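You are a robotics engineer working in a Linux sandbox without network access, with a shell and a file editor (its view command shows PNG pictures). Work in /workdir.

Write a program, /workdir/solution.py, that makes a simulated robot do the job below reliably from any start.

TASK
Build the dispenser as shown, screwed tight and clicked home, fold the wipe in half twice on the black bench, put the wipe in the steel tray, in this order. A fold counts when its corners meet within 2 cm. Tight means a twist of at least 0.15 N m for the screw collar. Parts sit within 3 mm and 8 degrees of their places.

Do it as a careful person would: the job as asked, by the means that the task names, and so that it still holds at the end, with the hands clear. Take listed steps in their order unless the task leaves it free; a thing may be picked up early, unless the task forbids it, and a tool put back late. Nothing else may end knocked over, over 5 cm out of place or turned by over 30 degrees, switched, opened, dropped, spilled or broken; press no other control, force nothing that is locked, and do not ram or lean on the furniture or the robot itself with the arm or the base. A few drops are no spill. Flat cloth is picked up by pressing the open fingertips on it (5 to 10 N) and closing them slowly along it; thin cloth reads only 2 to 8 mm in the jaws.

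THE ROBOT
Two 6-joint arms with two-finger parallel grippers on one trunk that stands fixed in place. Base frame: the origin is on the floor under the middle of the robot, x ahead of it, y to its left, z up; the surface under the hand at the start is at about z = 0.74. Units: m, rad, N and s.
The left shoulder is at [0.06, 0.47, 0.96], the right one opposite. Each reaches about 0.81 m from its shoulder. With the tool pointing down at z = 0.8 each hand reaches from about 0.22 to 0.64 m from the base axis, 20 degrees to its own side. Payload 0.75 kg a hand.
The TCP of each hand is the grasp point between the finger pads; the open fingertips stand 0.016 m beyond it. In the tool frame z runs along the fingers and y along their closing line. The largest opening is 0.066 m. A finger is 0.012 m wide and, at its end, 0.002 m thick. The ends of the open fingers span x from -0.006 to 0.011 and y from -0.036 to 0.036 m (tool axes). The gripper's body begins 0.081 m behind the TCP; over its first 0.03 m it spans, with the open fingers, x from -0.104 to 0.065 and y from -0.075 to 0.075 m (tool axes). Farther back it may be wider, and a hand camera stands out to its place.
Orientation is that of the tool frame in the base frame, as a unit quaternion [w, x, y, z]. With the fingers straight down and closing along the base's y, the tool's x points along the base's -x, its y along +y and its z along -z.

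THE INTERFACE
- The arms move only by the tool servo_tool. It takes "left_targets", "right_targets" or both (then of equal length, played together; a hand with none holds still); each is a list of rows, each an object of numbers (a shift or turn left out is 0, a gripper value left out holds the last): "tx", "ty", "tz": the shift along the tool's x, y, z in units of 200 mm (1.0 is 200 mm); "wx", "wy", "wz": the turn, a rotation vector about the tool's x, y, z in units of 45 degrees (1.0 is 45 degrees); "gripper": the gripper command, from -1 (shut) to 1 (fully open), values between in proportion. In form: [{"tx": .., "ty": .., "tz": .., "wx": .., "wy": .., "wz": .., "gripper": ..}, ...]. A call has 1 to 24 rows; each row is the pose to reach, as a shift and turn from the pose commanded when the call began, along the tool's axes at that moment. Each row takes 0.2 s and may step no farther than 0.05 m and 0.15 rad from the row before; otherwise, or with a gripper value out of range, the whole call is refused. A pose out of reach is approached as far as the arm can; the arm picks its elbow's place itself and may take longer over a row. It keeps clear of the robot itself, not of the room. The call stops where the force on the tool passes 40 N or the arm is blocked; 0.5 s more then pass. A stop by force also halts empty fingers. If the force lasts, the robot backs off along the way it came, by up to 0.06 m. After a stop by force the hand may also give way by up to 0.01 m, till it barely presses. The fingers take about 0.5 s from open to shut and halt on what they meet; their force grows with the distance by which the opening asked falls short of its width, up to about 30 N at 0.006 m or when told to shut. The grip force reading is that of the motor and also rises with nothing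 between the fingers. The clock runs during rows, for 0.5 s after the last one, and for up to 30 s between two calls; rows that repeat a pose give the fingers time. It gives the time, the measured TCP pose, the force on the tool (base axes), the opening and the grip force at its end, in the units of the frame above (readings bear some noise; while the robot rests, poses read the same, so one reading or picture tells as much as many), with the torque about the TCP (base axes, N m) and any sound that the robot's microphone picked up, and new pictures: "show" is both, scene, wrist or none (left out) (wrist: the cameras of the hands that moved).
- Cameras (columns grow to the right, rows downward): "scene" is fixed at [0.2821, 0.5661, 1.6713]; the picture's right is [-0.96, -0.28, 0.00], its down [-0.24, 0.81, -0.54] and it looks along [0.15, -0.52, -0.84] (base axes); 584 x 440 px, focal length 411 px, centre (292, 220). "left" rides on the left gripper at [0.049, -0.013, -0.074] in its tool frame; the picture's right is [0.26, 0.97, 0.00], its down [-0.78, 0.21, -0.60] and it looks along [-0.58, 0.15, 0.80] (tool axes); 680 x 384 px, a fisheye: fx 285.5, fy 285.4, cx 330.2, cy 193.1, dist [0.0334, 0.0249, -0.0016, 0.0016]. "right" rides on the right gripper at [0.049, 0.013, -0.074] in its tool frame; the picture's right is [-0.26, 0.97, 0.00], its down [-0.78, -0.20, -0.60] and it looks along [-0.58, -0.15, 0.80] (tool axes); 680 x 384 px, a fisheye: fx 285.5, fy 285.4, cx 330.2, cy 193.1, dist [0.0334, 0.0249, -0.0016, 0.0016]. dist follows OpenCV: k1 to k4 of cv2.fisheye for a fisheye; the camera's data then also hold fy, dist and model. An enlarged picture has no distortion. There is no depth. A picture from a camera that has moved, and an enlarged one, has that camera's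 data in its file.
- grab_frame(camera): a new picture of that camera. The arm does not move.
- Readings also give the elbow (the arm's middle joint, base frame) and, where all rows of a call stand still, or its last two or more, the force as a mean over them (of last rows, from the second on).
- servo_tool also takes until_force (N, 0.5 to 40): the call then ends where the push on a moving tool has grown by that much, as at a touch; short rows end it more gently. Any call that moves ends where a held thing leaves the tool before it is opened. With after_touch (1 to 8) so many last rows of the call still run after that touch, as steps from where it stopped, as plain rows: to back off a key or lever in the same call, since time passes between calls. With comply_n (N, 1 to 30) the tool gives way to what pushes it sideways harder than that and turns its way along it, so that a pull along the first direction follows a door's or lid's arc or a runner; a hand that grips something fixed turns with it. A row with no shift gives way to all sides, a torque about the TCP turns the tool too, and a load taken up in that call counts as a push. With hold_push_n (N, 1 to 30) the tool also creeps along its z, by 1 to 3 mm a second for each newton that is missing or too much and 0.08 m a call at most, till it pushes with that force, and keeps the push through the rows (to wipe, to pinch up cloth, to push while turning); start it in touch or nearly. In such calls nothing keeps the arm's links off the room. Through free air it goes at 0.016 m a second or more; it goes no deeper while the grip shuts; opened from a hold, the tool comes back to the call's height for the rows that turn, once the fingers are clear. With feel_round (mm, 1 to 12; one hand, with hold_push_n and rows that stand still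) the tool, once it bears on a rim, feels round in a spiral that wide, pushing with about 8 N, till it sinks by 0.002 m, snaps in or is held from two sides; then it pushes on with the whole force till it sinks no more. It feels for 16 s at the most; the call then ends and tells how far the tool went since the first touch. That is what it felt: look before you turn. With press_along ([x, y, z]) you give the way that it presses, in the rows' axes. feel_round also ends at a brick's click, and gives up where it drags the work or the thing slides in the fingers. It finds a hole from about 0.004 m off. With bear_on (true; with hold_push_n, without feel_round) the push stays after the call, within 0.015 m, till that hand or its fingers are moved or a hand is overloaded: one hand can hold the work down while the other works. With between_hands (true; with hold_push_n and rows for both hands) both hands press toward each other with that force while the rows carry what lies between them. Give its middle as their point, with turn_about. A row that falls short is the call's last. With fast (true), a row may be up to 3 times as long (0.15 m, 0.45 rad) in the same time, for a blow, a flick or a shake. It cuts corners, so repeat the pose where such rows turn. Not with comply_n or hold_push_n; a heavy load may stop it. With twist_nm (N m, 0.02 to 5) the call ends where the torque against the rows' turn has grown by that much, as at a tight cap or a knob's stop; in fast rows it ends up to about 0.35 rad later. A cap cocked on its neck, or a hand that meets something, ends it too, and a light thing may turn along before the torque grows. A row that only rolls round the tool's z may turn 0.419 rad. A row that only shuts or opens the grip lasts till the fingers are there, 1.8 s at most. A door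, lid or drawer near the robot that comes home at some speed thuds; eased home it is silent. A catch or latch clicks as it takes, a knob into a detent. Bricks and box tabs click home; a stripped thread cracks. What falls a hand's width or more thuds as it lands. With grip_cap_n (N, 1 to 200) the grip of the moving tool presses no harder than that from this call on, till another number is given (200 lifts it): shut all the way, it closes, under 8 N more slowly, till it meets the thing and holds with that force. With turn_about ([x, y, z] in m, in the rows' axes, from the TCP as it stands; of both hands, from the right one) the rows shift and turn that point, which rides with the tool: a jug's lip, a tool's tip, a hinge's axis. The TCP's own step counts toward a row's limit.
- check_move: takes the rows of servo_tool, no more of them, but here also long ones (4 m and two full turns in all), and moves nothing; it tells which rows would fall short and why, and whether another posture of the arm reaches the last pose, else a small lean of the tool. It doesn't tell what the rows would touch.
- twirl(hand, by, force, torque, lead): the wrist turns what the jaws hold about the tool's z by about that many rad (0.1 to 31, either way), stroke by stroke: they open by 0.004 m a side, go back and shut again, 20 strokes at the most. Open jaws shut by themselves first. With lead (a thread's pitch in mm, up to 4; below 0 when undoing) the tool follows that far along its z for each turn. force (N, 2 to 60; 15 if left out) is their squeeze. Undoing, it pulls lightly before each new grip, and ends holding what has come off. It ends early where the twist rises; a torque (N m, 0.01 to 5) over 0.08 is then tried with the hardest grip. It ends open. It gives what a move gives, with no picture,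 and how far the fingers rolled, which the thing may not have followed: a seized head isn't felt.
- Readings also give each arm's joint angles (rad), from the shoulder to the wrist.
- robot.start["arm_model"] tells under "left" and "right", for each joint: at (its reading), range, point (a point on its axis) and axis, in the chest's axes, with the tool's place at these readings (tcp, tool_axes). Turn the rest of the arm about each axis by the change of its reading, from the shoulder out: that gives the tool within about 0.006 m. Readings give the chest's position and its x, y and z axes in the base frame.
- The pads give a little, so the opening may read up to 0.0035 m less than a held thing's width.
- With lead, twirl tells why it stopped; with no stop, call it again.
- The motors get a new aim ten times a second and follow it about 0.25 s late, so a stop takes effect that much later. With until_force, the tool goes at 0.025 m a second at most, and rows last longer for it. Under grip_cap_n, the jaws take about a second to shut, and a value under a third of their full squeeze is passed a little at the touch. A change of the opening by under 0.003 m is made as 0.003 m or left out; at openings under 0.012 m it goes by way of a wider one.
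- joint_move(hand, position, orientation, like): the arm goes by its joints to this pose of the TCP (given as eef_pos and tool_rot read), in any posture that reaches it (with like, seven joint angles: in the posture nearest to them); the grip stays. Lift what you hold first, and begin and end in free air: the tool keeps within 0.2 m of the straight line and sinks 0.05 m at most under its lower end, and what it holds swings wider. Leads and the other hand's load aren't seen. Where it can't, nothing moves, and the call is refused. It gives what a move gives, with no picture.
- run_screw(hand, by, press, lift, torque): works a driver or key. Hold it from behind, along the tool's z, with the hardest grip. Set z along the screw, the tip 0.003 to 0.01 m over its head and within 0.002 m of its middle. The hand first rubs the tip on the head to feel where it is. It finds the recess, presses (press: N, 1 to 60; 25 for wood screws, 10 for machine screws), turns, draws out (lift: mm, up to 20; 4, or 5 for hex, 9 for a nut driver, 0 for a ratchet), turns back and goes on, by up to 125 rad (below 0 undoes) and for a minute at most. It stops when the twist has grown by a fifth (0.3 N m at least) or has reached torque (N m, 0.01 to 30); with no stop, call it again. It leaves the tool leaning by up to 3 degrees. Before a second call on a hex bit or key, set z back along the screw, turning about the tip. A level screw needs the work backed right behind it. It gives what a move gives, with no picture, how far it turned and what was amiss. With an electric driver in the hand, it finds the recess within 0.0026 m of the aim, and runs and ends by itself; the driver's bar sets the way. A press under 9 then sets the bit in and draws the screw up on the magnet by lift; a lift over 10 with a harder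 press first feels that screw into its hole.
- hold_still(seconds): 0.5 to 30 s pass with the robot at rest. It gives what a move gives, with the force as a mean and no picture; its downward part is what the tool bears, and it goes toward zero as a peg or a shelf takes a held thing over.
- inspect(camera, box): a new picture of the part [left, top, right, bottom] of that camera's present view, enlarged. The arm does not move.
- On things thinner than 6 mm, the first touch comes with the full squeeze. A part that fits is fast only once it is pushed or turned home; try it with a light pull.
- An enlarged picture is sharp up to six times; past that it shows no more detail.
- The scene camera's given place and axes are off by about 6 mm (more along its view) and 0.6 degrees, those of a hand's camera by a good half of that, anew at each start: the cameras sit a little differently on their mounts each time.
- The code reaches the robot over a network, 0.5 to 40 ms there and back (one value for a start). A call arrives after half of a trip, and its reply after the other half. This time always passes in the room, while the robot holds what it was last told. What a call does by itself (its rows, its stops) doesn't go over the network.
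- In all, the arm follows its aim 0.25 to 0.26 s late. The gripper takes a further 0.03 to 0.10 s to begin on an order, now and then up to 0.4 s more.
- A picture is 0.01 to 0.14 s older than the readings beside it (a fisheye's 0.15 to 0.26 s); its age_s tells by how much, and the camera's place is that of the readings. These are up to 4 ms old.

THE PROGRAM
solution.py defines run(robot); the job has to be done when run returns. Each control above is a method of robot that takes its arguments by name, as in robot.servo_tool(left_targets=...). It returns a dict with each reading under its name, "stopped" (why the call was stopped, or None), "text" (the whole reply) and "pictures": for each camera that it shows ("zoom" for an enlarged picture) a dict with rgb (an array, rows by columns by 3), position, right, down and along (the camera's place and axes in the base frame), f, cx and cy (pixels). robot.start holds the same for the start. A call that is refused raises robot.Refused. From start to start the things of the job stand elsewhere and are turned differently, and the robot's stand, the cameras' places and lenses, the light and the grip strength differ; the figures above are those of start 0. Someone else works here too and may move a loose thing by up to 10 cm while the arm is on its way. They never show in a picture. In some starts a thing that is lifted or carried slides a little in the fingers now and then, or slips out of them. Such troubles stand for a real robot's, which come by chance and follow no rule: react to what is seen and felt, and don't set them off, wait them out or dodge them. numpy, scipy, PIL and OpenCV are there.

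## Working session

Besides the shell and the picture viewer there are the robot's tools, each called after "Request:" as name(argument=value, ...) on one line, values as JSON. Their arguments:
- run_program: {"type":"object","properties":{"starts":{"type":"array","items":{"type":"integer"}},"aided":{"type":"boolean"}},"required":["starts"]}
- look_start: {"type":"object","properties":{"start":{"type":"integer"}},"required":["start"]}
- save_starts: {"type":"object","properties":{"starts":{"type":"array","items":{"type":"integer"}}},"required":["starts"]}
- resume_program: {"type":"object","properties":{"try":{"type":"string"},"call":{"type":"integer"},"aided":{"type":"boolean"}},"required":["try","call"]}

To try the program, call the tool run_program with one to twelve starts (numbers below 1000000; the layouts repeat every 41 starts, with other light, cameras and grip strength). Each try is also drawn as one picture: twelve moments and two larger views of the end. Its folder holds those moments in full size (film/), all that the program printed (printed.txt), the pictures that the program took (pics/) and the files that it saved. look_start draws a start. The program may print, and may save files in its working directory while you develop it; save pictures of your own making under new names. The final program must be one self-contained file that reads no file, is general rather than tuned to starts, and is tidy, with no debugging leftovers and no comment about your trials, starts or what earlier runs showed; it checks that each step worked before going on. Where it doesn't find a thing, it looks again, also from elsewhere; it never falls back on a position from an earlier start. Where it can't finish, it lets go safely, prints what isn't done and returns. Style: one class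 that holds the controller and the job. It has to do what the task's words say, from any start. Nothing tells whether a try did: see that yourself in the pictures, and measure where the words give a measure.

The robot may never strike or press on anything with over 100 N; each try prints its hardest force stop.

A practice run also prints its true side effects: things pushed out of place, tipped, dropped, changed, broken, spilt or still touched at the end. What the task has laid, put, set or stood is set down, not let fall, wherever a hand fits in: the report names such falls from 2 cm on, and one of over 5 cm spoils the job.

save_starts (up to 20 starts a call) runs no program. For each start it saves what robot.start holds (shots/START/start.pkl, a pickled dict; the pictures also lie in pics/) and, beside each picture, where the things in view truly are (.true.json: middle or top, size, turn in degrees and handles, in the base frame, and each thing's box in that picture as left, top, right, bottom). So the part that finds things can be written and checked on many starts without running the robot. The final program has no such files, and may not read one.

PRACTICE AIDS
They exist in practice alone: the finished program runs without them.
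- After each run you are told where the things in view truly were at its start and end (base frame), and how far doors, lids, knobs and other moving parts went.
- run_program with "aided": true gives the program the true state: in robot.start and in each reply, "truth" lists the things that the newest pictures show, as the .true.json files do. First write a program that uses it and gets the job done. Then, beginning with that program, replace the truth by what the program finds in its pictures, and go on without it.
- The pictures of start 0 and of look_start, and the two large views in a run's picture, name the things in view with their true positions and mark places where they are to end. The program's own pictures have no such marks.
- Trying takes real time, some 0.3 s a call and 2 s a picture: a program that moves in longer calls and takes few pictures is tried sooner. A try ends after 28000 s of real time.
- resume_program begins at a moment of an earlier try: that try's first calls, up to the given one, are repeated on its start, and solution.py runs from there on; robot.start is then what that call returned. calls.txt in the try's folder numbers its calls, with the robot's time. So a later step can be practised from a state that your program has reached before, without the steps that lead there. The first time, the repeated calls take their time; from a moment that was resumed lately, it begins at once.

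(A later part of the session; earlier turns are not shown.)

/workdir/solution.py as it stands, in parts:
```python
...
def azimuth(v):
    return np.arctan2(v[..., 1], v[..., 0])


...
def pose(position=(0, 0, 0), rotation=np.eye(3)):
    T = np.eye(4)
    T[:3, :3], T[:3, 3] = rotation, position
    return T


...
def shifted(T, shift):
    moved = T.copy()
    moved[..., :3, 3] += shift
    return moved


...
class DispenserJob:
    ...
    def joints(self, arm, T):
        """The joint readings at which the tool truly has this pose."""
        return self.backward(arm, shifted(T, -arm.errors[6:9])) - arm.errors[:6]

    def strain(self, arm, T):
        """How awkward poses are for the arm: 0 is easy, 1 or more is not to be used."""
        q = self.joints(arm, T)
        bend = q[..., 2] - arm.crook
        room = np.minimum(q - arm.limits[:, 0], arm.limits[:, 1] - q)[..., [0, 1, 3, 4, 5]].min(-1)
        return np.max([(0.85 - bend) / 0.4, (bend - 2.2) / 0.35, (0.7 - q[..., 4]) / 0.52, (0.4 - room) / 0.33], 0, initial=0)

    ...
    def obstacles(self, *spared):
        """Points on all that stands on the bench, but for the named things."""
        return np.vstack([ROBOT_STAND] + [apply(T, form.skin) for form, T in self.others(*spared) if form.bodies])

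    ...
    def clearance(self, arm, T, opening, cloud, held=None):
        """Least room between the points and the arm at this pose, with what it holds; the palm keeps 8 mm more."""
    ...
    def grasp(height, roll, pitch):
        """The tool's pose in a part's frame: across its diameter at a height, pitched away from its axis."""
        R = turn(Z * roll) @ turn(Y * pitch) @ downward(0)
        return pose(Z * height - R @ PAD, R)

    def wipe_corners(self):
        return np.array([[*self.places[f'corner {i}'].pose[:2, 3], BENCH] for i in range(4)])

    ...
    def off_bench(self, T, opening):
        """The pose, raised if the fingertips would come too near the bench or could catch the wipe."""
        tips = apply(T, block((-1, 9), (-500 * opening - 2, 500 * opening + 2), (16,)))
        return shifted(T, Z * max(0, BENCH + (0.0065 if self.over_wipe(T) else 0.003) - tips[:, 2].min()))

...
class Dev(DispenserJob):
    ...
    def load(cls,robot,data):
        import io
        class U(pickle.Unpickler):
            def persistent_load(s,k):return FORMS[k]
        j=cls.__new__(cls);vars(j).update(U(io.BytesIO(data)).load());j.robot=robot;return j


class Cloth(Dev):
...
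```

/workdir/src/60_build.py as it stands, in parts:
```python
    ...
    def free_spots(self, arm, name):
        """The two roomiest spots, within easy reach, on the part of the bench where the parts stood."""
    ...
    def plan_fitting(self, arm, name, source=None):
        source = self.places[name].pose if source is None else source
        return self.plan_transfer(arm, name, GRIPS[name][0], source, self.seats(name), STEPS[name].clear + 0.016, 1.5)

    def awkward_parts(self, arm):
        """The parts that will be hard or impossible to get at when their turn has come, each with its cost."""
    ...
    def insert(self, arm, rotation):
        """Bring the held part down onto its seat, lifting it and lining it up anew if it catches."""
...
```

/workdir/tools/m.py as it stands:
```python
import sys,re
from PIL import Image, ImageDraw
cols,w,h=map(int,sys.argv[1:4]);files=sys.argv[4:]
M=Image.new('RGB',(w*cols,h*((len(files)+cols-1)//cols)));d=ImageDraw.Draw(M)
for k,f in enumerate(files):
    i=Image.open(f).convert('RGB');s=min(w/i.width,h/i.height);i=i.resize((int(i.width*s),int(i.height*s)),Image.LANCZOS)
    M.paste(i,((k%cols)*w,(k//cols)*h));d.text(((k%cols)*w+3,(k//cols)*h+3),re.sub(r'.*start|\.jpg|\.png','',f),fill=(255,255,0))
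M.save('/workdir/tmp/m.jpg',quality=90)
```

```bash
cd /workdir && sed -n 215,262p src/60_build.py; grep -n "def " src/60_build.py | sed -n 22,60p; sed -n '/def build_dispenser/,$p' src/60_build.py; grep -vE "settle|corner [0-9]" runs/042_start25/log.txt | tail -42 | cut -c1-210
```

```text
        targets = [target for cost, group in onward if cost < limit for target in group]
        plans = [self.plan_transfer(arm, name, grip, self.places[name].pose, targets, 0.04, 0) for grip in GRIPS[name]]
        plan = min(filter(None, plans), key=lambda plan: plan.cost + 20 * norm(plan.point), default=None)
        if plan:
            self.pick(arm, name, plan)
            self.set_down(arm, plan.end)
        return plan is not None

    # ------------------------------------------------------------------ the dispenser

    def level(self, name):
        """Height of a part's origin when it has been put in its place."""
        if name == 'nest':
            return BENCH
        step = STEPS['pump' if name == 'stem' else name]
        return self.level(step.onto) + step.seat

    def seats(self, name):
        """The poses in which a part may end."""
        nest = self.places['nest'].pose
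        turns = azimuth(nest[:, 0]) + np.linspace(0, 2 * np.pi, 4 if name == 'bottle' else 24, endpoint=False)
        return [pose([*nest[:2, 3], self.level(name)], turn(Z * angle)) for angle in turns]

    def plan_fitting(self, arm, name, source=None):
        source = self.places[name].pose if source is None else source
        return self.plan_transfer(arm, name, GRIPS[name][0], source, self.seats(name), STEPS[name].clear + 0.016, 1.5)

    def awkward_parts(self, arm):
        """The parts that will be hard or impossible to get at when their turn has come, each with its cost."""
        present, costs = dict(self.places), {}
        for name in STEPS:
            plan = self.plan_fitting(arm, name)
            costs[name] = plan.cost if plan else np.inf
            self.set_place(name, self.seats(name)[0])
        self.places = present
        return {name: cost for name, cost in costs.items() if cost > AWKWARD}

    def lay_out(self):
        """Make sure of all the parts, and fetch forward those that the dispenser would stand in the way of."""
        for name in ('nest', *STEPS):
            if name not in self.places:
                self.find(name)
        for _ in STEPS:
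            if not any(self.shift_part(self.left, name, cost - 2) for name, cost in self.awkward_parts(self.left).items()):
                break

    def tool_for(self, arm, rotation, origin, yaw=None):
        """The tool pose, with axes near these, that holds the part upright at this place."""
232:    def seats(self, name):
238:    def plan_fitting(self, arm, name, source=None):
242:    def awkward_parts(self, arm):
252:    def lay_out(self):
261:    def tool_for(self, arm, rotation, origin, yaw=None):
269:    def line_up(self, arm, rotation):
284:    def enter(self, arm, goal):
306:    def insert(self, arm, rotation):
325:    def stir(self):
330:    def push_home(self, arm, name, goal):
354:    def fit_part(self, name):
391:    def check_fitted(self, arm, name):
401:    def plan_stroke(self, arm):
418:    def on_collar(self, arm, centre):
423:    def tighten(self, arm, centre):
433:    def stroke(self, arm, angle, rotation):
462:    def screw_collar(self):
473:    def build_dispenser(self):
481:    def note(self, *words): pass  # dev
482:    def trace(self, *words): pass  # dev
483:    def probe(self, *words): pass  # dev
    def build_dispenser(self):
        self.persist(self.lay_out)
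        for name in STEPS:
            self.persist(self.fit_part, name)
            if name == 'collar':
                self.persist(self.screw_collar, attempts=3)
            self.save(name)  # dev

    def note(self, *words): pass  # dev
    def trace(self, *words): pass  # dev
    def probe(self, *words): pass  # dev
48 74s locate bottle 1.8831 [0.486 0.257 0.74 ]
48 74s locate collar 1.8657 [0.484 0.401 0.74 ]
48 74s locate sleeve 1.4082 [0.651 0.409 0.74 ]
48 74s locate cover 1.7957 [0.631 0.141 0.74 ]
48 74s locate stand 1.8598 [0.584 0.294 0.74 ]
48 74s locate nest 1.4682 [0.465 0.148 0.74 ]
48 74s locate dish 1.7896 [0.318 0.159 0.74 ]
48 74s locate pump 1.5454 [0.364 0.306 0.754]
48 74s locate tray 1.8587 [ 0.462 -0.434  0.74 ]
48 74s errors [  7.3  -0.8   1.7 -11.3   8.6  -0.3  -0.8   3.2   2.5   3.2  -1.   -2.5  -0.2  -4.1   0. ] [-9.5 -2.4 -1.9 40.3 -3.7 48.2  0.8 -3.2  0.3  0.7  0.6  0.7  3.6 -3.3  0.5]
48 74s SAVED survey
48 74s GAUGE [ 1.2  2.  -0. ]
48 74s plan bottle 0.2752 0.0000 [-0.474  0.607  1.469  0.011  1.056 -0.005] [-0.68   0.732  1.222  0.011  1.178 -0.385]
51 108s sight bottle sup 0.69 n 342 [-0.2  0.2  0.8 -0.2 -0.8 -0.1] at [0.487 0.258 0.784]
53 111s lower 0.0120 [ 0.6  0.1 12.8] 2.4000
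54 112s lower 0 [ 1.  -1.   0.6] 3.0000
55 114s gripped 0.0265 [-0.1 -0.8 -0.3 -3.2  1.7  2.5]
57 118s   !! servo_tool stopped in row 8 (left hand): the held thing left the tool; the commanded pose is now the measured one
58 118s TRUTH slipped [0.469 0.196 0.869] {'name': 'dispenser bottle', 'centre': [0.459, 0.293, 0.766], 'size': [0.052, 0.052, 0.086], 'yaw': -77.0, 'tilt': 90, 'foot_top_z': [0.74, 0.792]}
61 121s MISHAP the bottle slipped out of the fingers
62 122s anchor [-0.3 -0.7  1.1 -3.7  2.3  0.8]
71 134s locate bottle 0.8999 [0.455 0.29  0.74 ]
71 134s plan bottle 0.2770 0.0000 [-0.434  0.482  1.694  0.011  0.956 -0.785] [-0.679  0.729  1.225  0.011  1.177 -0.55 ]
74 138s sight bottle sup 0.52 n 347 [  1.8   7.7   0.1   0.3  -0.8 100.6] at [0.457 0.298 0.783] #1
74 138s MISHAP the bottle has been moved
74 138s plan bottle 0.2785 0.0000 [-0.417  0.477  1.702  0.012  0.952 -0.786] [-0.679  0.73   1.225  0.011  1.177 -0.468]
77 142s sight bottle sup 0.39 n 347 [-0.8 -0.2 -0.1 -0.9 -0.7 -5.9] at [0.456 0.298 0.783] #2
77 142s MISHAP the bottle has been moved
86 155s locate bottle 1.0230 [0.452 0.297 0.74 ]
86 155s plan bottle 0.2794 0.0000 [-0.422  0.467  1.719  0.011  0.945 -0.785] [-0.679  0.729  1.225  0.011  1.177 -0.508]
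89 159s sight bottle sup 0.34 n 341 [ 3.2  0.5 -0.1 -0.2 -0.3 28. ] at [0.456 0.298 0.783] #3
89 159s MISHAP the bottle has been moved
98 173s locate bottle 1.0182 [0.452 0.298 0.74 ]
98 173s plan bottle 0.2783 0.0000 [-0.422  0.465  1.723  0.011  0.943 -0.785] [-0.679  0.729  1.225  0.011  1.177 -0.536]
101 177s sight bottle sup 0.27 n 339 [ 5.1  0.3 -0.  -0.4 -0.1 26.5] at [0.457 0.298 0.783] #4
101 177s MISHAP the bottle has been moved
110 190s locate bottle 1.0264 [0.45  0.298 0.74 ]
110 190s plan bottle 0.2772 0.0000 [-0.423  0.461  1.73   0.011  0.94  -0.785] [-0.679  0.729  1.226  0.011  1.177 -0.571]
113 194s sight bottle sup 0.35 n 338 [ 6.7 -0.2 -0.1 -0.1 -0.1 47.8] at [0.457 0.298 0.783] #5
113 194s MISHAP the bottle has been moved
116 198s WIPE end ((261 8 1) (308 -291 1) (609 -249 1) (562 50 1)) 0.7410 1.0000 {} #6
117 198s TRUTH cover end bottle [0.459 0.293 0.766] 90 -77.0000 #7
```

```bash
cd /workdir && grep -E "PLAN|SEEN|BLUNT|WIDTHS|stance |OUTLINE|!!|WIPE" runs/042_start27/log.txt | cut -c1-190 | tail -42 | head -24; python tools/m.py 4 325 260 $(ls runs/042_start27/t*_found.jpg runs/042_start27/t*_down.jpg runs/042_start27/t*_end.jpg  runs/042_start25/t*slipped*.jpg) runs/042_start25/film/$(ls runs/042_start25/film | tail -1) runs/042_start20/film/$(ls runs/042_start20/film | tail -1) runs/042_start20/pics/000_scene.png
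```

```text
215 390s   !! servo_tool stopped in row 15 (left hand): the torque grew by the amount asked; the commanded pose is now the measured one
287 481s   !! servo_tool heard: snap
472 693s   !! servo_tool heard: snap
502 766s OUTLINE [0.306 0.013] [ 0.423 -0.053] [0.567 0.172] [0.384 0.284] [134.4 266.6 214.1 281.6] [0.302 0.251 0.309 0.3  ] False
511 780s OUTLINE [ 0.345 -0.017] [0.577 0.023] [0.541 0.335] [0.308 0.284] [0.235 0.314 0.238 0.303] [0.302 0.251 0.309 0.3  ] True
520 791s OUTLINE [ 0.345 -0.017] [0.577 0.023] [0.541 0.335] [0.308 0.283] [0.236 0.314 0.239 0.302] [0.302 0.251 0.309 0.3  ] True
523 796s WIPE end ((309 285 1) (347 -16 1) (564 169 2) (384 318 1)) 0.7850 0.5700 {} #26ls: cannot access 'runs/042_start27/t*_found.jpg': No such file or directory
ls: cannot access 'runs/042_start27/t*_down.jpg': No such file or directory
```

View /workdir/tmp/m.jpg

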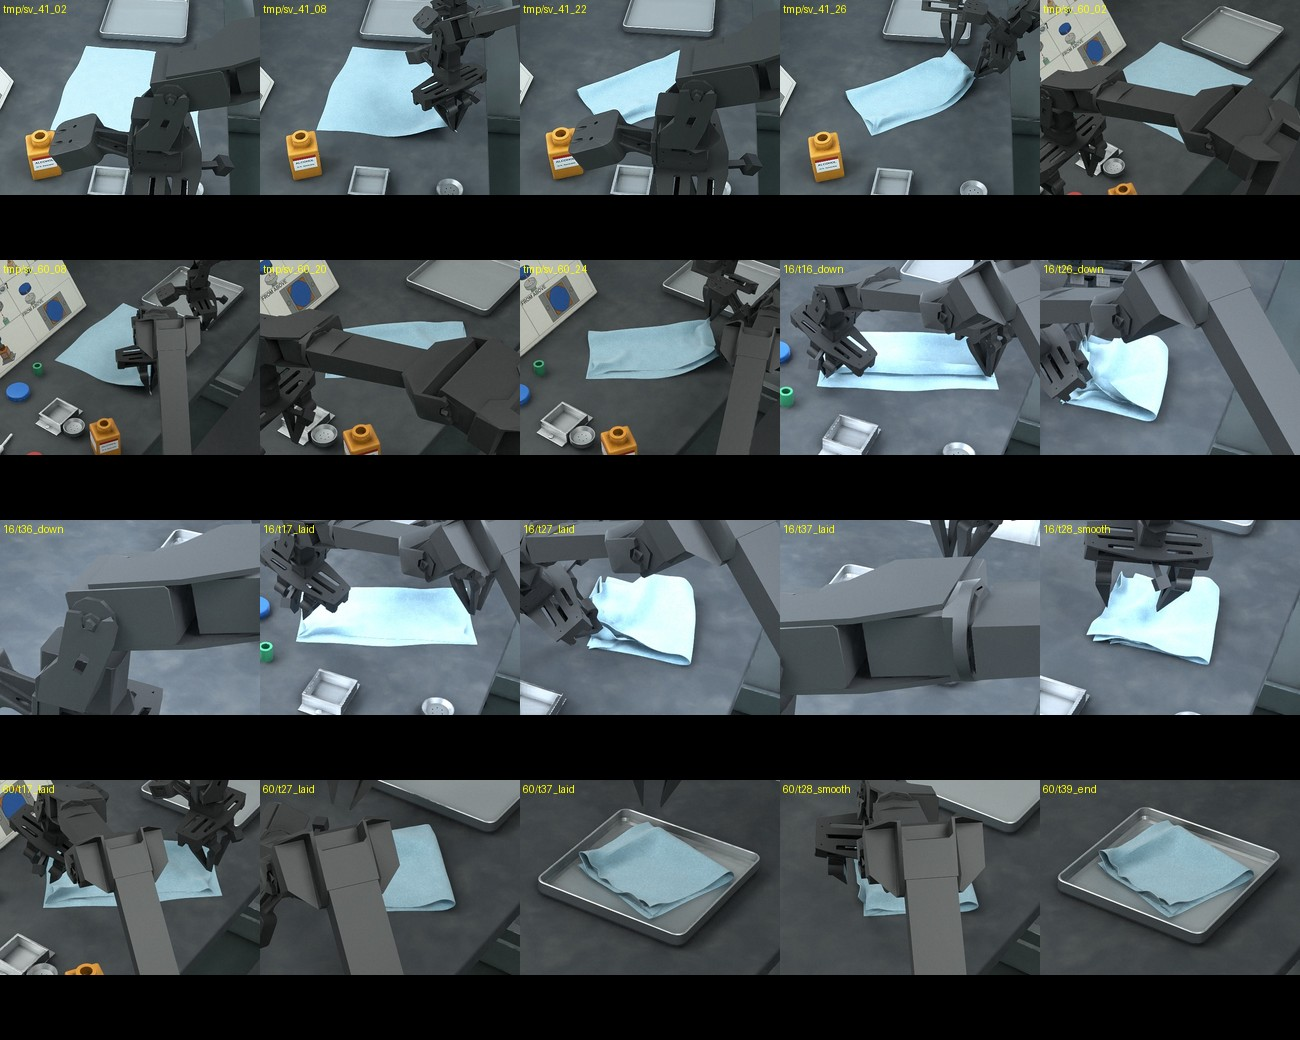

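```bash
cd /workdir && grep -h "TRUTH slipped\|TRUTH .* slipped" runs/0[1-4]*/log.txt | cut -c1-220; grep -l "slipped out" runs/0[1-4]*/log.txt; ls -d runs/0{13,14,15,16,17,36,37,39,42}_* | wc -l; cat src/40_survey.py; sed -n 1,75p src/06_parts.py
```

```text
429 646s TRUTH slipped [0.475 0.22  0.923] {'name': 'dust cover', 'centre': [0.355, 0.065, 0.748], 'size': [0.054, 0.054, 0.015], 'yaw': 180.0, 'tilt': 0, 'foot_top_z': [0.741, 0.756]}
79 154s TRUTH slipped [0.389 0.31  0.865] {'name': 'dispenser bottle', 'centre': [0.358, 0.358, 0.783], 'size': [0.052, 0.052, 0.086], 'yaw': -113.0, 'tilt': 0, 'foot_top_z': [0.74, 0.826]}
104 182s TRUTH slipped [0.426 0.454 0.779] {'name': 'dispenser pump', 'centre': [0.524, 0.384, 0.752], 'size': [0.029, 0.029, 0.113], 'yaw': -25.0, 'tilt': 81, 'foot_top_z': [0.723, 0.78]}
58 118s TRUTH slipped [0.469 0.196 0.869] {'name': 'dispenser bottle', 'centre': [0.459, 0.293, 0.766], 'size': [0.052, 0.052, 0.086], 'yaw': -77.0, 'tilt': 90, 'foot_top_z': [0.74, 0.792]}
runs/037_start42/log.txt
runs/037_start46/log.txt
runs/039_start91/log.txt
runs/042_start25/log.txt
71

    # ------------------------------------------------------------------ finding things

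    def chart(self, view, origin, cell, counts, height):
        """The picture laid onto a level grid (rows along x), and how well each cell is seen; counts divide by 4."""
        coarse = np.moveaxis(np.mgrid[:counts[0] // 4, :counts[1] // 4], 0, 2) * 4 + 1.5
        points = np.dstack([origin + coarse * cell, np.full(coarse.shape[:2], height)])
        seen = self.in_sight(view, points.reshape(-1, 3)).reshape(points.shape[:2])
        weight = seen * np.clip(3 * unit(view.pose[:3, 3] - points)[..., 2] - 1.2, 0, 1)
        table = cv2.resize(np.dstack([self.project(view, points), seen, weight]).astype(np.float32), None, fx=4, fy=4)
        image = cv2.remap(view.rgb, table[..., :2].copy(), None, cv2.INTER_LINEAR, borderMode=cv2.BORDER_REPLICATE)
        return image, table[..., 3] * (table[..., 2] > 0.7)

    def slopes(self, views, form, origin, cell, counts, height):
        """Mean over the views of the direction in which the shape's colour, or the brightness, falls off."""
        total, weights = 0, 0.4 * (len(views) > 1) + 1e-3
        width = form.blur / cell
        for view in views:
            image, weight = self.chart(view, origin, cell, counts, height)
            field = self.tint(image, form.hue) if form.hue else 0.6 * np.log(image.mean(2) + 20)
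            seen = (weight > 0).astype(np.float32)
            field = cv2.GaussianBlur(field * seen, (0, 0), width) / (cv2.GaussianBlur(seen, (0, 0), width) + 1e-6)
            slope = -np.dstack(np.gradient(field)) * width * 2.5
            total += slope * (weight / (norm(slope) + 0.15))[..., None]
            weights += weight[..., None]
        return (total / weights).astype(np.float32)

    def candidates(self, form, views, centre, reach, yaws=None, count=1):
        """The likeliest resting poses of a shape within reach (along x and y) of a centre, each with its score."""
        cell = max(0.0015, form.blur / 1.3)
        counts = 4 * np.ceil((np.broadcast_to(reach, 2) + 1.3 * form.size) / (2 * cell)).astype(int)
        origin = np.asarray(centre)[:2] - (counts - 1) * cell / 2
        if yaws is None:
            yaws = np.arange(0, 2 * np.pi / form.sides, 3 * cell / form.size) if form.sides else [0.0]
        fields = {height: self.slopes(views, form, origin, cell, counts, BENCH + height)
                  for height in {loop[0, 2] for loop, _ in form.marks}}
        half = int(max(norm(loop[:, :2]).max() for loop, _ in form.marks) / cell) + 2
        samples = [(*resample(loop, cell / 2), sign) for loop, sign in form.marks]
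        scores = []
        for yaw in yaws:
            kernels = {height: np.zeros((2 * half + 1, 2 * half + 1, 2), np.float32) for height in fields}
            for (loop, _), (points, tangents, sign) in zip(form.marks, samples):
                R = turn(Z * yaw)[:2]
                cells = np.round(points @ R.T / cell).astype(int) + half
                np.add.at(kernels[loop[0, 2]], tuple(cells.T), sign * np.cross(tangents, Z) @ R.T)
            scores.append(sum(cv2.filter2D(fields[height][..., i], -1, kernel[..., i], borderType=cv2.BORDER_CONSTANT)
                              for height, kernel in kernels.items() for i in (0, 1)))
        best = np.max(scores, axis=0) / sum(len(points) for points, _, _ in samples)
        peaks = np.argwhere(best == ndimage.maximum_filter(best, half))
        peaks = peaks[np.all(np.abs(peaks - (counts - 1) / 2) * cell <= reach, axis=1)]
        found = []
        for i, k in sorted(peaks, key=lambda peak: -best[tuple(peak)])[:count]:
            yaw = yaws[np.argmax([score[i, k] for score in scores])]
            found.append(Record(score=best[i, k], pose=pose([*origin + [i * cell, k * cell], BENCH], turn(Z * yaw)) @ form.rest))
        return found

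    # ------------------------------------------------------------------ calibration

    def set_place(self, name, T, form=None, spread=(1, 1, 0.0003, 0.002, 0.002, 1)):
        """Take a thing to stand at a new place, known so well beforehand."""
        self.places[name] = Record(form=form or FORMS[name], pose=T, guess=T, spread=np.array(spread, float))
        return self.places[name]

    def others(self, *names):
        """Shapes and poses of the things that may hide the named ones."""
        return [(place.form, place.pose) for name, place in self.places.items() if name not in names + ('wipe',)]

    def note_sighting(self, view, place, T, firmness, pull=np.zeros(6)):
        """Keep the pose at which a view shows a thing, and how firmly it shows that, in the camera's frame."""
        axes = np.kron(np.eye(2), view.pose[:3, :3])
        loosen = np.linalg.inv(np.eye(6) + firmness * np.square([0.0004] * 3 + [0.01] * 3))
        self.sightings.append(Record(arm=view.arm, q=view.q, place=place, pose=inverse(view.pose) @ T,
                                     firmness=axes.T @ loosen @ firmness @ axes, pull=axes.T @ loosen @ pull))

    def note_bearing(self, view, place, T):
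        ray = unit(apply(T, place.form.middle) - view.pose[:3, 3])
        self.note_sighting(view, place, T, np.pad(np.eye(3) - np.outer(ray, ray), (0, 3)) / place.form.blur ** 2)

    def calibrate(self, leniencies=(4, 3)):
        """Adjust the arms' errors and the things' places till all sightings agree as well as they can."""
        places = list({id(sighting.place): sighting.place for sighting in self.sightings}.values())
        n = len(ARM_ERRORS)
        slots = {id(arm): np.arange(n) + n * i for i, arm in enumerate(self.arms)}
        slots.update({id(place): np.arange(6) + 2 * n + 6 * i for i, place in enumerate(places)})
        for leniency in leniencies:
            prior = 1 / np.concatenate([ARM_ERRORS] * 2 + [place.spread for place in places]) ** 2
            matrix = np.diag(prior)
            vector = -prior * np.concatenate([arm.errors for arm in self.arms]
                                             + [offset(place.guess, place.pose, place.form.middle) for place in places])
            cameras = {}
            for sighting in self.sightings:
                arm, place = sighting.arm, sighting.place
                if id(sighting.q) not in cameras:
                    camera = self.camera(arm, sighting.q)
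                    nudged = [self.camera(arm, sighting.q, arm.errors + nudge) for nudge in 1e-4 * np.eye(n)]
                    cameras[id(sighting.q)] = camera, 1e4 * np.array([offset(camera, T) for T in nudged])
                camera, sway = cameras[id(sighting.q)]
                lever = apply(place.pose, place.form.middle) - camera[:3, 3]
                moved = np.c_[sway[:, :3] + np.cross(sway[:, 3:], lever), sway[:, 3:]]
                effect = np.kron(np.eye(2), camera[:3, :3].T) @ np.c_[-moved.T, np.eye(6)]
                miss = offset(sighting.pose, inverse(camera) @ place.pose, place.form.middle)
                sighting.misfit = np.sqrt(abs(miss @ sighting.firmness @ miss))
                weight = 1 / (1 + (sighting.misfit / leniency) ** 2)
                index = np.r_[slots[id(arm)], slots[id(place)]]
                matrix[np.ix_(index, index)] += weight * effect.T @ sighting.firmness @ effect
                vector[index] += weight * effect.T @ (sighting.pull - sighting.firmness @ miss)
            step = np.linalg.solve(matrix, vector)
            for arm in self.arms:
                arm.errors += step[slots[id(arm)]]
            for place in places:
                shift, rotation = step[slots[id(place)]].reshape(2, 3)
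                place.pose = shifted(turned(place.pose, rotation, apply(place.pose, place.form.middle)), shift)

    def recalibrate(self, views, leniencies):
        self.calibrate(leniencies)
        for view in views:
            view.pose = self.camera(view.arm, view.q)

    def rough_calibration(self, views):
        """Calibrate on what stands out in single pictures: the coloured parts and the wipe's corners."""
        for name in ('bottle', 'collar', 'sleeve', 'cover'):
            hits = [(view, hit) for view in views if view.arm is self.left
                    for hit in self.candidates(FORMS[name], [view], *PARTS_AREA) if hit.score > 0.5]
            groups = [[(view, hit) for view, hit in hits if norm((hit.pose - one.pose)[:3, 3]) < 0.06] for _, one in hits]
            group = max(groups, key=lambda members: sum(hit.score for _, hit in members), default=[])
            if len(group) > 1:
                place = self.set_place(name, pose(group[0][1].pose[:3, 3]))
                for view, hit in group:
                    self.note_bearing(view, place, pose(hit.pose[:3, 3]))
        wipe = self.candidates(FORMS['wipe'], [view for view in views if view.arm is self.right], *WIPE_AREA)[0]
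        for i in range(4):
            guess = wipe.pose @ turned(pose((-0.152, -0.152, 0)), Z * i * np.pi / 2, np.zeros(3))
            place = self.set_place(f'corner {i}', guess, FORMS['corner'])
            for view in views:
                for hit in self.candidates(place.form, [view], guess[:3, 3], 0.05, azimuth(guess[:, 0]) + np.arange(-2, 3) * 0.12):
                    if hit.score > 0.45:
                        self.note_bearing(view, place, hit.pose)
        self.recalibrate(views, (30, 10, 4, 2, 2))

    def locate(self, name, views, area):
        """Find a thing at rest in the area; tells whether the views bear it out."""
        form = FORMS[name]
        spread = (0.01, 0.01, 0.002, 0.03, 0.03, 0.1) if name == 'pump' else (0.01, 0.01, 0.0003, 0.002, 0.002, 0.1)
        others = self.others(name)
        best = Record(merit=0.75, pose=None)
        for hit in self.candidates(form, views, *area, count=4):
            middle = apply(hit.pose, form.middle)
            if 2 * hit.score + 0.9 > best.merit and not any(depth_in(other, T, middle) > -0.004 for other, T in others):
                fit = self.fit(views, form, hit.pose, spread, others=others)
                merit = 2 * hit.score + fit.support * fit.count / (fit.count + 60)
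                if merit > best.merit:
                    best = Record(merit=merit, guess=hit.pose, pose=fit.pose)
        if best.pose is not None:
            self.set_place(name, best.guess, spread=(1, 1, *spread[2:5], 1)).pose = best.pose
        self.note('locate', name, best.merit, best.pose is not None and best.pose[:3, 3])  # dev
        return best.pose is not None

    def fine_calibration(self, views):
        """Calibrate on the edges of all that has been located."""
        self.sightings = []
        for view in views:
            for name, place in self.places.items():
                if name not in ('leaflet', 'tray') and self.in_sight(view, apply(place.pose, [place.form.middle]))[0]:
                    fit = self.fit([view], place.form, place.pose, [0.003] * 3 + [0.01] * 3, others=self.others(name))
                    if fit.support > 0.55 and fit.count > 30:
                        self.note_sighting(view, place, fit.pose, 0.1 * fit.firmness, 0.1 * fit.pull)
        self.recalibrate(views, (8, 4, 3))

    def tour(self, arm, stations):
        """Pictures from a number of stations over the bench."""
        views = []
        for *position, yaw, lean, toward in stations:
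            self.travel(arm, pose(position, downward(yaw, lean, toward)), OPENING)
            views.append(self.look(arm))
        return views

    def survey(self):
        """Calibrate both arms and find everything on the bench."""
        left, right = self.arms
        self.park(right)
        near = self.tour(left, STATIONS['left'])
        self.park(left)
        far = self.tour(right, STATIONS['right'])
        self.park(right)
        self.interpret(near, far)

    def interpret(self, near, far):
        self.rough_calibration(near + far)
        self.locate('leaflet', near + far, LEAFLET_AREA)
        for group in (('bottle', 'collar', 'sleeve', 'cover'), ('stand', 'nest', 'dish', 'pump')):
            for name in group:
                self.places.pop(name, None)
                self.locate(name, near, PARTS_AREA)
            self.fine_calibration(near + far)
        self.locate('tray', far, TRAY_AREA)
        self.ground = faces(np.array([place.pose[:2, 3] for name, place in self.places.items() if name in (*STEPS, 'nest', 'stand')]))

    def park(self, arm):
        self.travel(arm, pose((0.35, arm.shoulder[1], 0.98), downward(0)), OPENING)
def square(z, half):
    return ring(z, 0, (half, half), count=4)


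def labels(half_width, distance, heights):
    """Outlines of the bands of a label on each of four walls."""
    return [np.array([[distance, -half_width, low], [distance, half_width, low], [distance, half_width, high],
                      [distance, -half_width, high]]) / 1000 @ turn(Z * wall * np.pi / 2).T
            for wall in range(4) for low, high in zip(heights, heights[1:])]


FORMS = {
    'bottle': shape([np.vstack([lathe((0, 1.9), (2, 3.85), (67.3, 3.85), (69.3, 2.35), half=(22.2, 22.2)),
                                ring(72, 15.1)]), lathe((72, 15.1), (85, 15.2), (85.9, 14.7))],
                    [ring(85.9, 9)] + labels(20.1, 26.15, (27.6, 53.3, 59.8)), middle=43, hue=(34, 14), sides=4,
                    marks=[(square(62, 27), 1)], blur=4),
    'pump': shape([lathe((-72.4, 2.8), (-30.2, 2.8)), lathe((-30.2, 2.8), (-24.1, 7.6), (0, 7.6)),
                   lathe((0, 14.5), (2.1, 14.5)), lathe((2.1, 6.2), (33.2, 6.2), (33.7, 5.7)),
                   lathe((33.7, 3.2), (40, 3.2), (40.5, 2.7))], middle=-16, sides=1,
                  rest=pose(Z * 0.0143, turn(Y * np.radians(80.9))),
                  marks=[(ring(7, 0, (21, 2.8), (-50, 0), 4), 1), (ring(13, 0, (13, 7.6), (-14, 0), 4), 1),
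                         (ring(13, 0, (2, 14), (1, 0), 4), 1), (ring(18, 0, (16, 4), (20, 0), 4), 1)]),
    'stem': shape([lathe((33.7, 3.2), (39.3, 3.2), (40.5, 2))], [ring(40.5, 2), ring(39.3, 3.2), ring(33.7, 5.45)],
                  middle=36),
    'collar': shape([lathe((0, 20.9), (10.8, 20.9), (13.1, 20.6), (13.8, 20.3))], [ring(13.7, 20.4), ring(13.8, 7.35)],
                    middle=7, hue=(0, 16), marks=[(ring(10, 21), 1)], blur=3),
    'sleeve': shape([lathe((0, 10.5), (0.6, 11.15), (24.5, 11.15), (25.1, 10.55))],
                    [ring(25.1, 10.55), ring(25.1, 7.4), ring(24.5, 6.8)], [ring(0.6, 6.8)], mouth=(0.0245, 0.0065),
                    middle=12.5, hue=(152, 25), marks=[(ring(16, 12), 1)], blur=3),
    'dish': shape([lathe((0, 7), (8.5, 22.8), (20, 23.55))],
                  [ring(20, 23.55), ring(20, 22.2)], [ring(13.5, 17)], mouth=(0.02, 0.0217), middle=14,
                  marks=[(ring(20, 23.5), 1)]),
    'cover': shape([lathe((0, 27.2), (12.2, 27.2), (13.95, 26.45), (14.7, 24.7))], middle=7.5, hue=(214, 20),
                   marks=[(ring(10, 27.5), 1)], blur=3),
    'nest': shape([block((-32, 32), (-46.2, 46.2), (0, 1.6)), block((-32.1, 32.1), (-32.1, 32.1), (1.6, 21.5))],
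                  [square(21.5, 32.1), square(21.5, 28)], middle=15, sides=2,
                  marks=[(square(21.5, 32), 1), (ring(1.6, 0, (32, 46), count=4), 1)]),
    'stand': shape([lathe((0, 28), (4.8, 28)), lathe((4.8, 14), (78.9, 14))],
                   [ring(4.8, 28), ring(78.9, 14), ring(78.9, 9.1)], middle=40,
                   marks=[(ring(4.8, 28), 1), (ring(78.9, 14), 1), (ring(78.9, 9.1), -1)]),
    'tray': shape([lathe((0, 6), (22, 10), half=(100, 100))], [ring(22, 10, (100, 100))], middle=11, sides=4,
                  marks=[(ring(22, 10, (100, 100)), 1)], blur=4),
    'leaflet': shape([np.vstack([block((-96, 96), (-210, 210), (0,)), block((-2, 2), (-210, 210), (265,))])],
                     middle=100, sides=2, marks=[(ring(0, 0, (96, 210), count=4), 1)], blur=5),
    'wipe': shape([block((-152, 152), (-152, 152), (0, 1))], hue=(195, 30), sides=4, marks=[(square(1, 152), 1)],
                  blur=12),
    'corner': shape([], [np.array([[0, 0, 1], [22, 0, 1], [0, 0, 1], [0, 22, 1]]) / 1000], middle=1, sides=1,
                    marks=[(np.array([[0, 0, 1], [30, 0, 1], [0, 30, 1]]) / 1000, 1.6)], blur=1.5),
}

# The hand in its tool frame; the finger is the one on the side of +y, with the jaws shut.
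FINGER = [np.vstack([block((-1, 9), (0, 2), (16,)), block((-27, 20), (6, 25), (-50,))]),
          block((-28, 28), (6, 27), (-78, -47))]
PALM = [block((-22, 22), (-78, 78), (-108, -75)), block((15, 66), (-26, 26), (-97, -68)),
        block((-117, -20), (-27, 27), (-142, -94)), block((-42, 42), (-42, 42), (-250, -85))]
JOINT = lathe((-38, 16), (-16, 38), (16, 38), (38, 16))[::4]    # a ball as thick as the arm
PAD = np.array([0.0035, 0, 0.012])       # middle of the gripping ends of the fingers
HUB = np.array([0, 0, 0.012])            # the point between them that stays put when the wrist rolls
TIP = np.array([0.004, 0, FINGERTIP])    # middle of the fingertips
FINGER_FACES, PALM_FACES = [faces(body) for body in FINGER], [faces(body) for body in PALM]
FINGER_SKIN, PALM_SKIN = [np.vstack([surface_points(body, 0.014) for body in bodies]) for bodies in (FINGER, PALM)]
ROBOT_STAND = surface_points(block((120, 185), (-620, 620), (740, 835)), 0.02)

# Where a part may be gripped: height on its axis and width there. It is fitted with the first of these grips.
GRIPS = {'bottle': [(0.078, 0.029)], 'pump': [(0.019, 0.012), (-0.014, 0.0145), (-0.040, 0.005)],
         'collar': [(0.007, 0.040)], 'sleeve': [(0.014, 0.021)], 'dish': [(0.014, 0.046)], 'cover': [(0.007, 0.053)]}

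# The dispenser from the bottom up. A part is aimed at onto, to within play, and ends seat above that one's origin. So
# far above the seat it clears the work (clear) and may catch on an edge (rim). A push fit is pressed at its floor.
STEPS = {
    'bottle': Record(onto='nest', play=0.003, seat=0.004, clear=0.0175, rim=0.0175, floor=None),
    'pump': Record(onto='bottle', play=0.006, seat=0.086, clear=0.0725, rim=0.0725, floor=None),
    'collar': Record(onto='stem', play=0.0018, seat=-0.003, clear=0.0435, rim=0.025, floor=None),
    'sleeve': Record(onto='stem', play=0.0016, seat=0.005, clear=0.0355, rim=0.0287, floor=None),
    'dish': Record(onto='stem', play=0.0015, seat=0.0337, clear=0.0068, rim=0.0068, floor=0.0135),
```

```bash
cd /workdir && ls runs/042_start20 | head -40; grep -E "plan|locate|MISHAP" runs/042_start20/log.txt | cut -c1-170; grep -E "corner|plan cover|locate cover|wipe" runs/042_start27/log.txt | cut -c1-170 | head -30; sed -n '/def save/,/def snap/p' dev/util.py | cut -c1-260
```

```text
calls.txt
film
film.png
log.txt
pics
printed.txt
solution.py
state_bottle.pkl
state_collar.pkl
state_dish.pkl
state_pump.pkl
state_sleeve.pkl
state_survey.pkl
t00.pkl
t00_sight_bottle.jpg
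t01_bottle_done.jpg
t02_pump_done.jpg
t03_collar_done.jpg
t04_collar_screwed.jpg
t05_sleeve_done.jpg
t06_dish_done.jpg
t07_end.jpg
t08_cover_end.jpg
48 73s locate leaflet 1.2780 [ 0.904 -0.067  0.74 ]
48 73s locate bottle 2.0859 [0.471 0.381 0.74 ]
48 73s locate collar 2.1552 [0.464 0.174 0.74 ]
48 73s locate sleeve 1.8689 [0.467 0.065 0.74 ]
48 73s locate cover 1.5726 [0.675 0.147 0.74 ]
48 73s locate stand 1.8456 [0.691 0.285 0.74 ]
48 73s locate nest 1.3024 [0.57 0.14 0.74]
48 73s locate dish 1.9091 [0.422 0.294 0.74 ]
48 73s locate pump 1.5401 [0.532 0.293 0.754]
48 73s locate tray 1.8199 [ 0.559 -0.437  0.74 ]
48 73s plan bottle 0.7292 -0.3491 [-0.355  0.524  1.664  0.359  1.164 -2.13 ] [-0.599  0.821  1.09   0.138  0.941 -0.345]
51 109s MISHAP the bottle has been moved
61 125s locate bottle 1.4449 [0.562 0.383 0.74 ]
61 125s plan bottle 0.5879 -0.3491 [-0.203  0.522  1.667  0.177  0.666 -0.392] [-0.608  0.829  1.075  0.172  0.961 -0.448]
87 160s plan pump 2.3587 -0.6981 [-0.625  0.667  1.862  1.302  0.666  1.035] [-0.388  0.748  1.261 -0.764  0.87   1.404]
120 209s plan collar 1.1327 -0.3491 [-0.514  0.698  1.622 -0.451  0.69   1.27 ] [-0.535  0.802  1.085 -0.104  0.959  0.337]
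235 410s plan sleeve 1.2267 -0.3491 [-0.838  0.845  1.293  0.292  0.768 -0.741] [-0.569  0.772  1.087  0.022  0.973 -0.017]
268 452s plan dish 0.9206 -0.3491 [-0.614  0.535  1.934  0.55   0.753 -1.866] [-0.569  0.742  1.045  0.021  1.045 -0.015]
300 494s MISHAP the cover can't be reached where it is
309 509s locate cover 1.7529 [0.675 0.147 0.74 ]
309 509s MISHAP the cover can't be reached where it is
318 524s locate cover 1.7647 [0.675 0.147 0.74 ]
318 524s MISHAP the cover can't be reached where it is
327 540s locate cover 1.7718 [0.675 0.147 0.74 ]
327 540s MISHAP the cover can't be reached where it is
336 556s locate cover 1.7677 [0.675 0.147 0.74 ]
336 556s MISHAP the cover can't be reached where it is
345 572s locate cover 1.7626 [0.675 0.147 0.74 ]
345 572s MISHAP the cover can't be reached where it is
48 75s locate cover 1.6543 [0.651 0.141 0.74 ]
295 488s plan cover 2.8022 -0.5236 [-0.515  1.086  0.871  0.004  0.649 -0.092] [-0.286  0.439  1.606 -0.578  1.141  1.716]
    def save(self,tag):
        keep={k:v for k,v in vars(self).items() if k!='robot'}
        class P(pickle.Pickler):
            def persistent_id(s,o):
                if isinstance(o,Record):
                    for k in FORMS:
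                        if FORMS[k] is o:return k
        P(open('state_%s.pkl'%tag,'wb')).dump(keep);self.note('SAVED',tag)
    @classmethod
    def load(cls,robot,data):
        import io
        class U(pickle.Unpickler):
            def persistent_load(s,k):return FORMS[k]
        j=cls.__new__(cls);vars(j).update(U(io.BytesIO(data)).load());j.robot=robot;return j
```

```bash
cd /workdir && sed -n '/def fit_part/,/def plan_stroke/p' src/60_build.py; cat src/05_shapes.py | sed -n '/def shape/,$p'; cat > tmp/a.py <<'EOF'
import sys,types,time;sys.path.insert(0,'.')
from solution import *
np.set_printoptions(precision=3,suppress=True,linewidth=200)
def ld(d,tag='survey'):
    j=Cloth.load(None,open('runs/%s/state_%s.pkl'%(d,tag),'rb').read());j.note=lambda *a:None;return j
EOF
cat > tmp/b.py <<'EOF'
from a import *
j=ld('042_start20');arm=j.left
print(j.awkward_parts(arm))
p=j.plan_fitting(arm,'cover');print(p and (p.cost,p.pitch,j.joints(arm,p.start)))
src=j.places['cover'].pose;cloud=j.obstacles('cover');level=azimuth(src[:3,3]-arm.shoulder)-azimuth(src[:,0])
for pitch in range(-60,61,10):
    row=[]
    for r in range(24):
        T=j.off_bench(src@j.grasp(.007,level+r*np.pi/12,np.radians(pitch)),0.066)
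        s=max(j.strain(arm,T),j.strain(arm,shifted(T,Z*.05)))
        if s<1.15:row.append('%d:%.2f/%.0f/%.0f'%(r,s,1000*min(j.clearance(arm,shifted(T,Z*u),.066,cloud) for u in(0,.012,.05)),1000*min(j.clearance(arm,shifted(T,Z*u),.066,j.obstacles('cover','nest')) for u in(0,.012,.05))))
    print(pitch,*row)
print(j.free_spots(arm,'cover'))
j=ld('042_start27');print(j.wipe_corners(),[j.places[f'corner {i}'].guess[:2,3] for i in range(4)],j.places['cover'].pose[:3,3])
print([(k,sum(s.place is p for s in j.sightings)) for k,p in j.places.items()])
EOF
PYTHONPATH=tmp python tmp/b.py; python - <<'EOF'
import cv2,glob
fs=sorted(glob.glob('runs/042_start27/pics/*left.png'))[:10]+sorted(glob.glob('runs/042_start27/pics/29*zoom.png'))
print(fs)
EOF
```

```text
    def fit_part(self, name):
        """Put the next part in its place and see that it is there."""
        arm, step = self.left, STEPS[name]
        for needed in (step.onto, name):
            if needed not in self.places:
                self.find(needed)
        for last_chance in (False, True):
            plan = self.plan_fitting(arm, name)
            if last_chance or (plan and plan.cost < AWKWARD) or not self.shift_part(arm, name, plan.cost - 2 if plan else np.inf):
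                break
        if not plan:
            self.lose(name, "can't be reached where it is")
        self.pick(arm, name, plan)
        self.sounds = ''
        goal = self.insert(arm, plan.end[:3, :3])
        part = self.tool(arm) @ arm.held.pose
        if step.floor:
            self.push_home(arm, name, goal)
        else:
            self.let_go(arm, plan.opening)
        self.stir()
        height = self.level(name)
        self.set_place(name, pose([*part[:2, 3], height], turn(Z * azimuth(part[:, 0]))), spread=(1, 1, 0.004, 0.05, 0.05, 1))
        seen = self.check_fitted(arm, name)
        self.probe(name, 'done')  # dev
        if step.floor:
            if 'snap' not in self.sounds:
                raise Mishap(f'the {name} has not snapped home')
        elif seen is None:
            self.lose(name, 'has not stayed in its place')
        elif seen[2, 3] > height + 0.005 or seen[2, 2] < np.cos(0.13):
            raise Mishap(f'the {name} is not right down')
        part = self.places.pop(name).pose
        self.set_place('stem' if name == 'pump' else name, pose([*part[:2, 3], height], turn(Z * azimuth(part[:, 0]))),
                       spread=(1, 1, 0.002 if name == 'collar' else 0.0005, 0.006, 0.006, 1))
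        self.built.append(name)

    def check_fitted(self, arm, name):
        """Look at a part that has been put in its place, from other sides too if it doesn't show; gives its pose or None."""
        way, roll = (self.places[name].pose[:3, 3] - arm.shoulder)[:2], np.clip(arm.q[5], -2.3, 2.3)
        for back in (0, 0.7, 1.4):
            yaw, lean = azimuth(way) - roll + back * np.sign(roll), np.clip((norm(way) - 0.42) * 2.4, -0.3, 0.6)
            seen = self.visit(arm, name, downward(yaw, lean, azimuth(way)))
            if seen is not None:
                break
        return seen

    def plan_stroke(self, arm):
def shape(bodies, lines=(), sunk=(), mouth=None, middle=0.0, hue=None, marks=(), blur=1.2, sides=0,
          rest=np.eye(4)):
    """Convex bodies, the edges drawn on them, and edges seen only through a round mouth (z, radius).

    marks are loops inside which it is brighter or more coloured (1) or darker (-1), true to within blur.
    rest is its pose on a level surface; it then looks the same from so many sides (0: from all).
    """
    corners, middle = np.vstack([*bodies, *lines]), Z * middle / 1000
    size = norm(corners - middle).max()
    skin = np.vstack([surface_points(body, max(0.004, size / 14)) for body in bodies] or lines)
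    return Record(bodies=bodies, faces=[faces(body) for body in bodies], lines=list(lines), sunk=list(sunk),
                  mouth=mouth, middle=middle, hue=hue, marks=marks, blur=blur / 1000, sides=sides, rest=rest,
                  corners=corners, size=size, skin=skin)


def depth_in(form, T, point):
    """How deep a point lies inside a shape at this pose; below zero it is outside."""
    local = np.r_[apply(inverse(T), point), 1]
    return max((-(planes @ local).max() for planes in form.faces), default=-1.0)


def pierces(planes, points, eye, skin=0.00015, behind=0.0):
    """Which lines of sight, from the eye to the points and so far behind them, pass through a convex body."""
    way = eye - points
    height = points @ planes[:, :3].T + planes[:, 3] + skin
    slope = way @ planes[:, :3].T
    cut = -height / np.where(np.abs(slope) < 1e-12, 1e-12, slope)
    enter = np.maximum(np.where(slope <= -1e-12, cut, -np.inf).max(1), -behind / norm(way))
    leave = np.minimum(np.where(slope > -1e-12, cut, np.inf).min(1), 1.0)
    return enter < leave


def resample(loop, spacing):
    """Evenly spaced points and tangents along a closed polygon."""
    steps = np.roll(loop, -1, axis=0) - loop
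    ends = np.cumsum(norm(steps))
    count = max(8, int(ends[-1] / spacing))
    along = (np.arange(count) + 0.5) * ends[-1] / count
    i = np.searchsorted(ends, along)
    tangents = unit(steps[i])
    return loop[i] + steps[i] - tangents * (ends[i] - along)[:, None], tangents
['runs/042_start27/pics/000_left.png', 'runs/042_start27/pics/005_left.png', 'runs/042_start27/pics/009_left.png', 'runs/042_start27/pics/012_left.png', 'runs/042_start27/pics/016_left.png', 'runs/042_start27/pics/019_left.png', 'runs/042_start27/pics/023_left.png', 'runs/042_start27/pics/026_left.png', 'runs/042_start27/pics/030_left.png', 'runs/042_start27/pics/033_left.png', 'runs/042_start27/pics/292_zoom.png', 'runs/042_start27/pics/293_zoom.png', 'runs/042_start27/pics/296_zoom.png']Traceback (most recent call last):
  File "/workdir/tmp/b.py", line 1, in <module>
    from a import *
  File "/workdir/tmp/a.py", line 2, in <module>
    from solution import *
  File "/workdir/solution.py", line 8, in <module>
    import cv2
ModuleNotFoundError: No module named 'cv2'
```

```bash
cd /workdir && python tmp/b.py; python tools/m.py 4 325 325 runs/042_start27/pics/29{2,3,6}_zoom.png runs/042_start27/pics/000_scene.png;  grep -E "^(29[0-9]|30[0-9]|31[0-9]) " runs/042_start27/log.txt | cut -c1-150 | head -30; grep -c . runs/042_start27/log.txt
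```

```text
{'cover': inf}
(np.float64(3.6059530779001534), np.float64(-0.6981317007977318), array([-0.413,  1.125,  0.869, -0.423,  0.556,  0.661]))
-60 1:0.79/-22/-10 2:1.03/-22/-10 22:1.03/-13/-13 23:0.79/-10/-10
-50 0:1.08/-10/7 1:0.77/-14/7 2:1.02/-14/7 22:1.02/-10/-10 23:0.78/3/7
-40 0:0.84/-2/25 1:0.92/-2/25 23:0.92/10/11
-30
-20
-10
0
10
20
30
40 10:1.15/-5/-5 11:0.88/6/7 13:0.88/-2/7 14:1.14/0/7
50 10:1.02/-21/-21 11:0.77/-21/-21 13:0.77/-21/-21 14:1.01/-21/-21
60 10:1.06/-48/-48 11:0.81/-48/-48 13:0.81/-48/-48 14:1.05/-48/-48
[array([0.47, 0.24, 0.74]), array([0.49, 0.32, 0.74])]
[[ 0.39  -0.207  0.74 ]
 [ 0.692 -0.18   0.74 ]
 [ 0.665  0.07   0.74 ]
 [ 0.357  0.092  0.74 ]] [array([ 0.39 , -0.218]), array([ 0.692, -0.179]), array([0.653, 0.123]), array([0.351, 0.084])] [0.649 0.139 0.74 ]
[('corner 0', 5), ('corner 1', 8), ('corner 2', 4), ('corner 3', 6), ('leaflet', 0), ('bottle', 11), ('collar', 8), ('sleeve', 8), ('cover', 7), ('stand', 8), ('nest', 7), ('dish', 6), ('pump', 4), ('tray', 0)]
294 488s sight dish sup 0.90 n 477 [-0.4 -0.2 -0.5  0.1  0.9  0.9] at [0.466 0.246 0.877]
295 488s TRUTH dish done bottle [0.466 0.245 0.787] 0 -91.0000 (pump [ 0.  1. 27.] 0 -25.0000) (dish [ 0.  1. 87.] 0 90.0000) #7
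295 488s SAVED dish
295 488s plan cover 2.8022 -0.5236 [-0.515  1.086  0.871  0.004  0.649 -0.092] [-0.286  0.439  1.606 -0.578  1.141  1.716]
298 494s sight cover sup 0.98 n 144 [ 0.6  0.6 -0.4  0.9  2.2 21.7] at [0.649 0.14  0.747]
300 497s lower 0.0120 [-1.5  0.4 10.4] 2.5000
301 499s lower 0 [-2.1 -0.5 -1.3] 5.3000
301 499s settle [1.8 0.7] 1.2569
302 500s settle [-1.1  0.2] -1.8532
303 501s settle [-0.4  0.8] 0.5520
304 503s gripped 0.0531 [ -44.4  -70.1    0.1  -25.9   10.7 -105.2]
308 510s sight dish sup 0.85 n 461 [  0.4  -0.1  -0.3   0.2  -0.7 -10. ] at [0.466 0.246 0.877]
309 510s held cover sup 0.97 n 129 [ -1.5  -3.4  -1.4 136.4 -19.2  16.2] at [0.394 0.226 0.904]
311 515s settle [14.4 12.2] 1.3040
312 516s settle [11.2 10.8] -0.3769
313 518s settle [8.7 6.8] -0.6905
314 519s settle [6.8 3.7] 1.0498
315 521s settle [6.3 2.9] 1.2371
316 522s settle [4.2 2.2] 0.8686
317 524s settle [4.2 1.1] 0.7442
247
```

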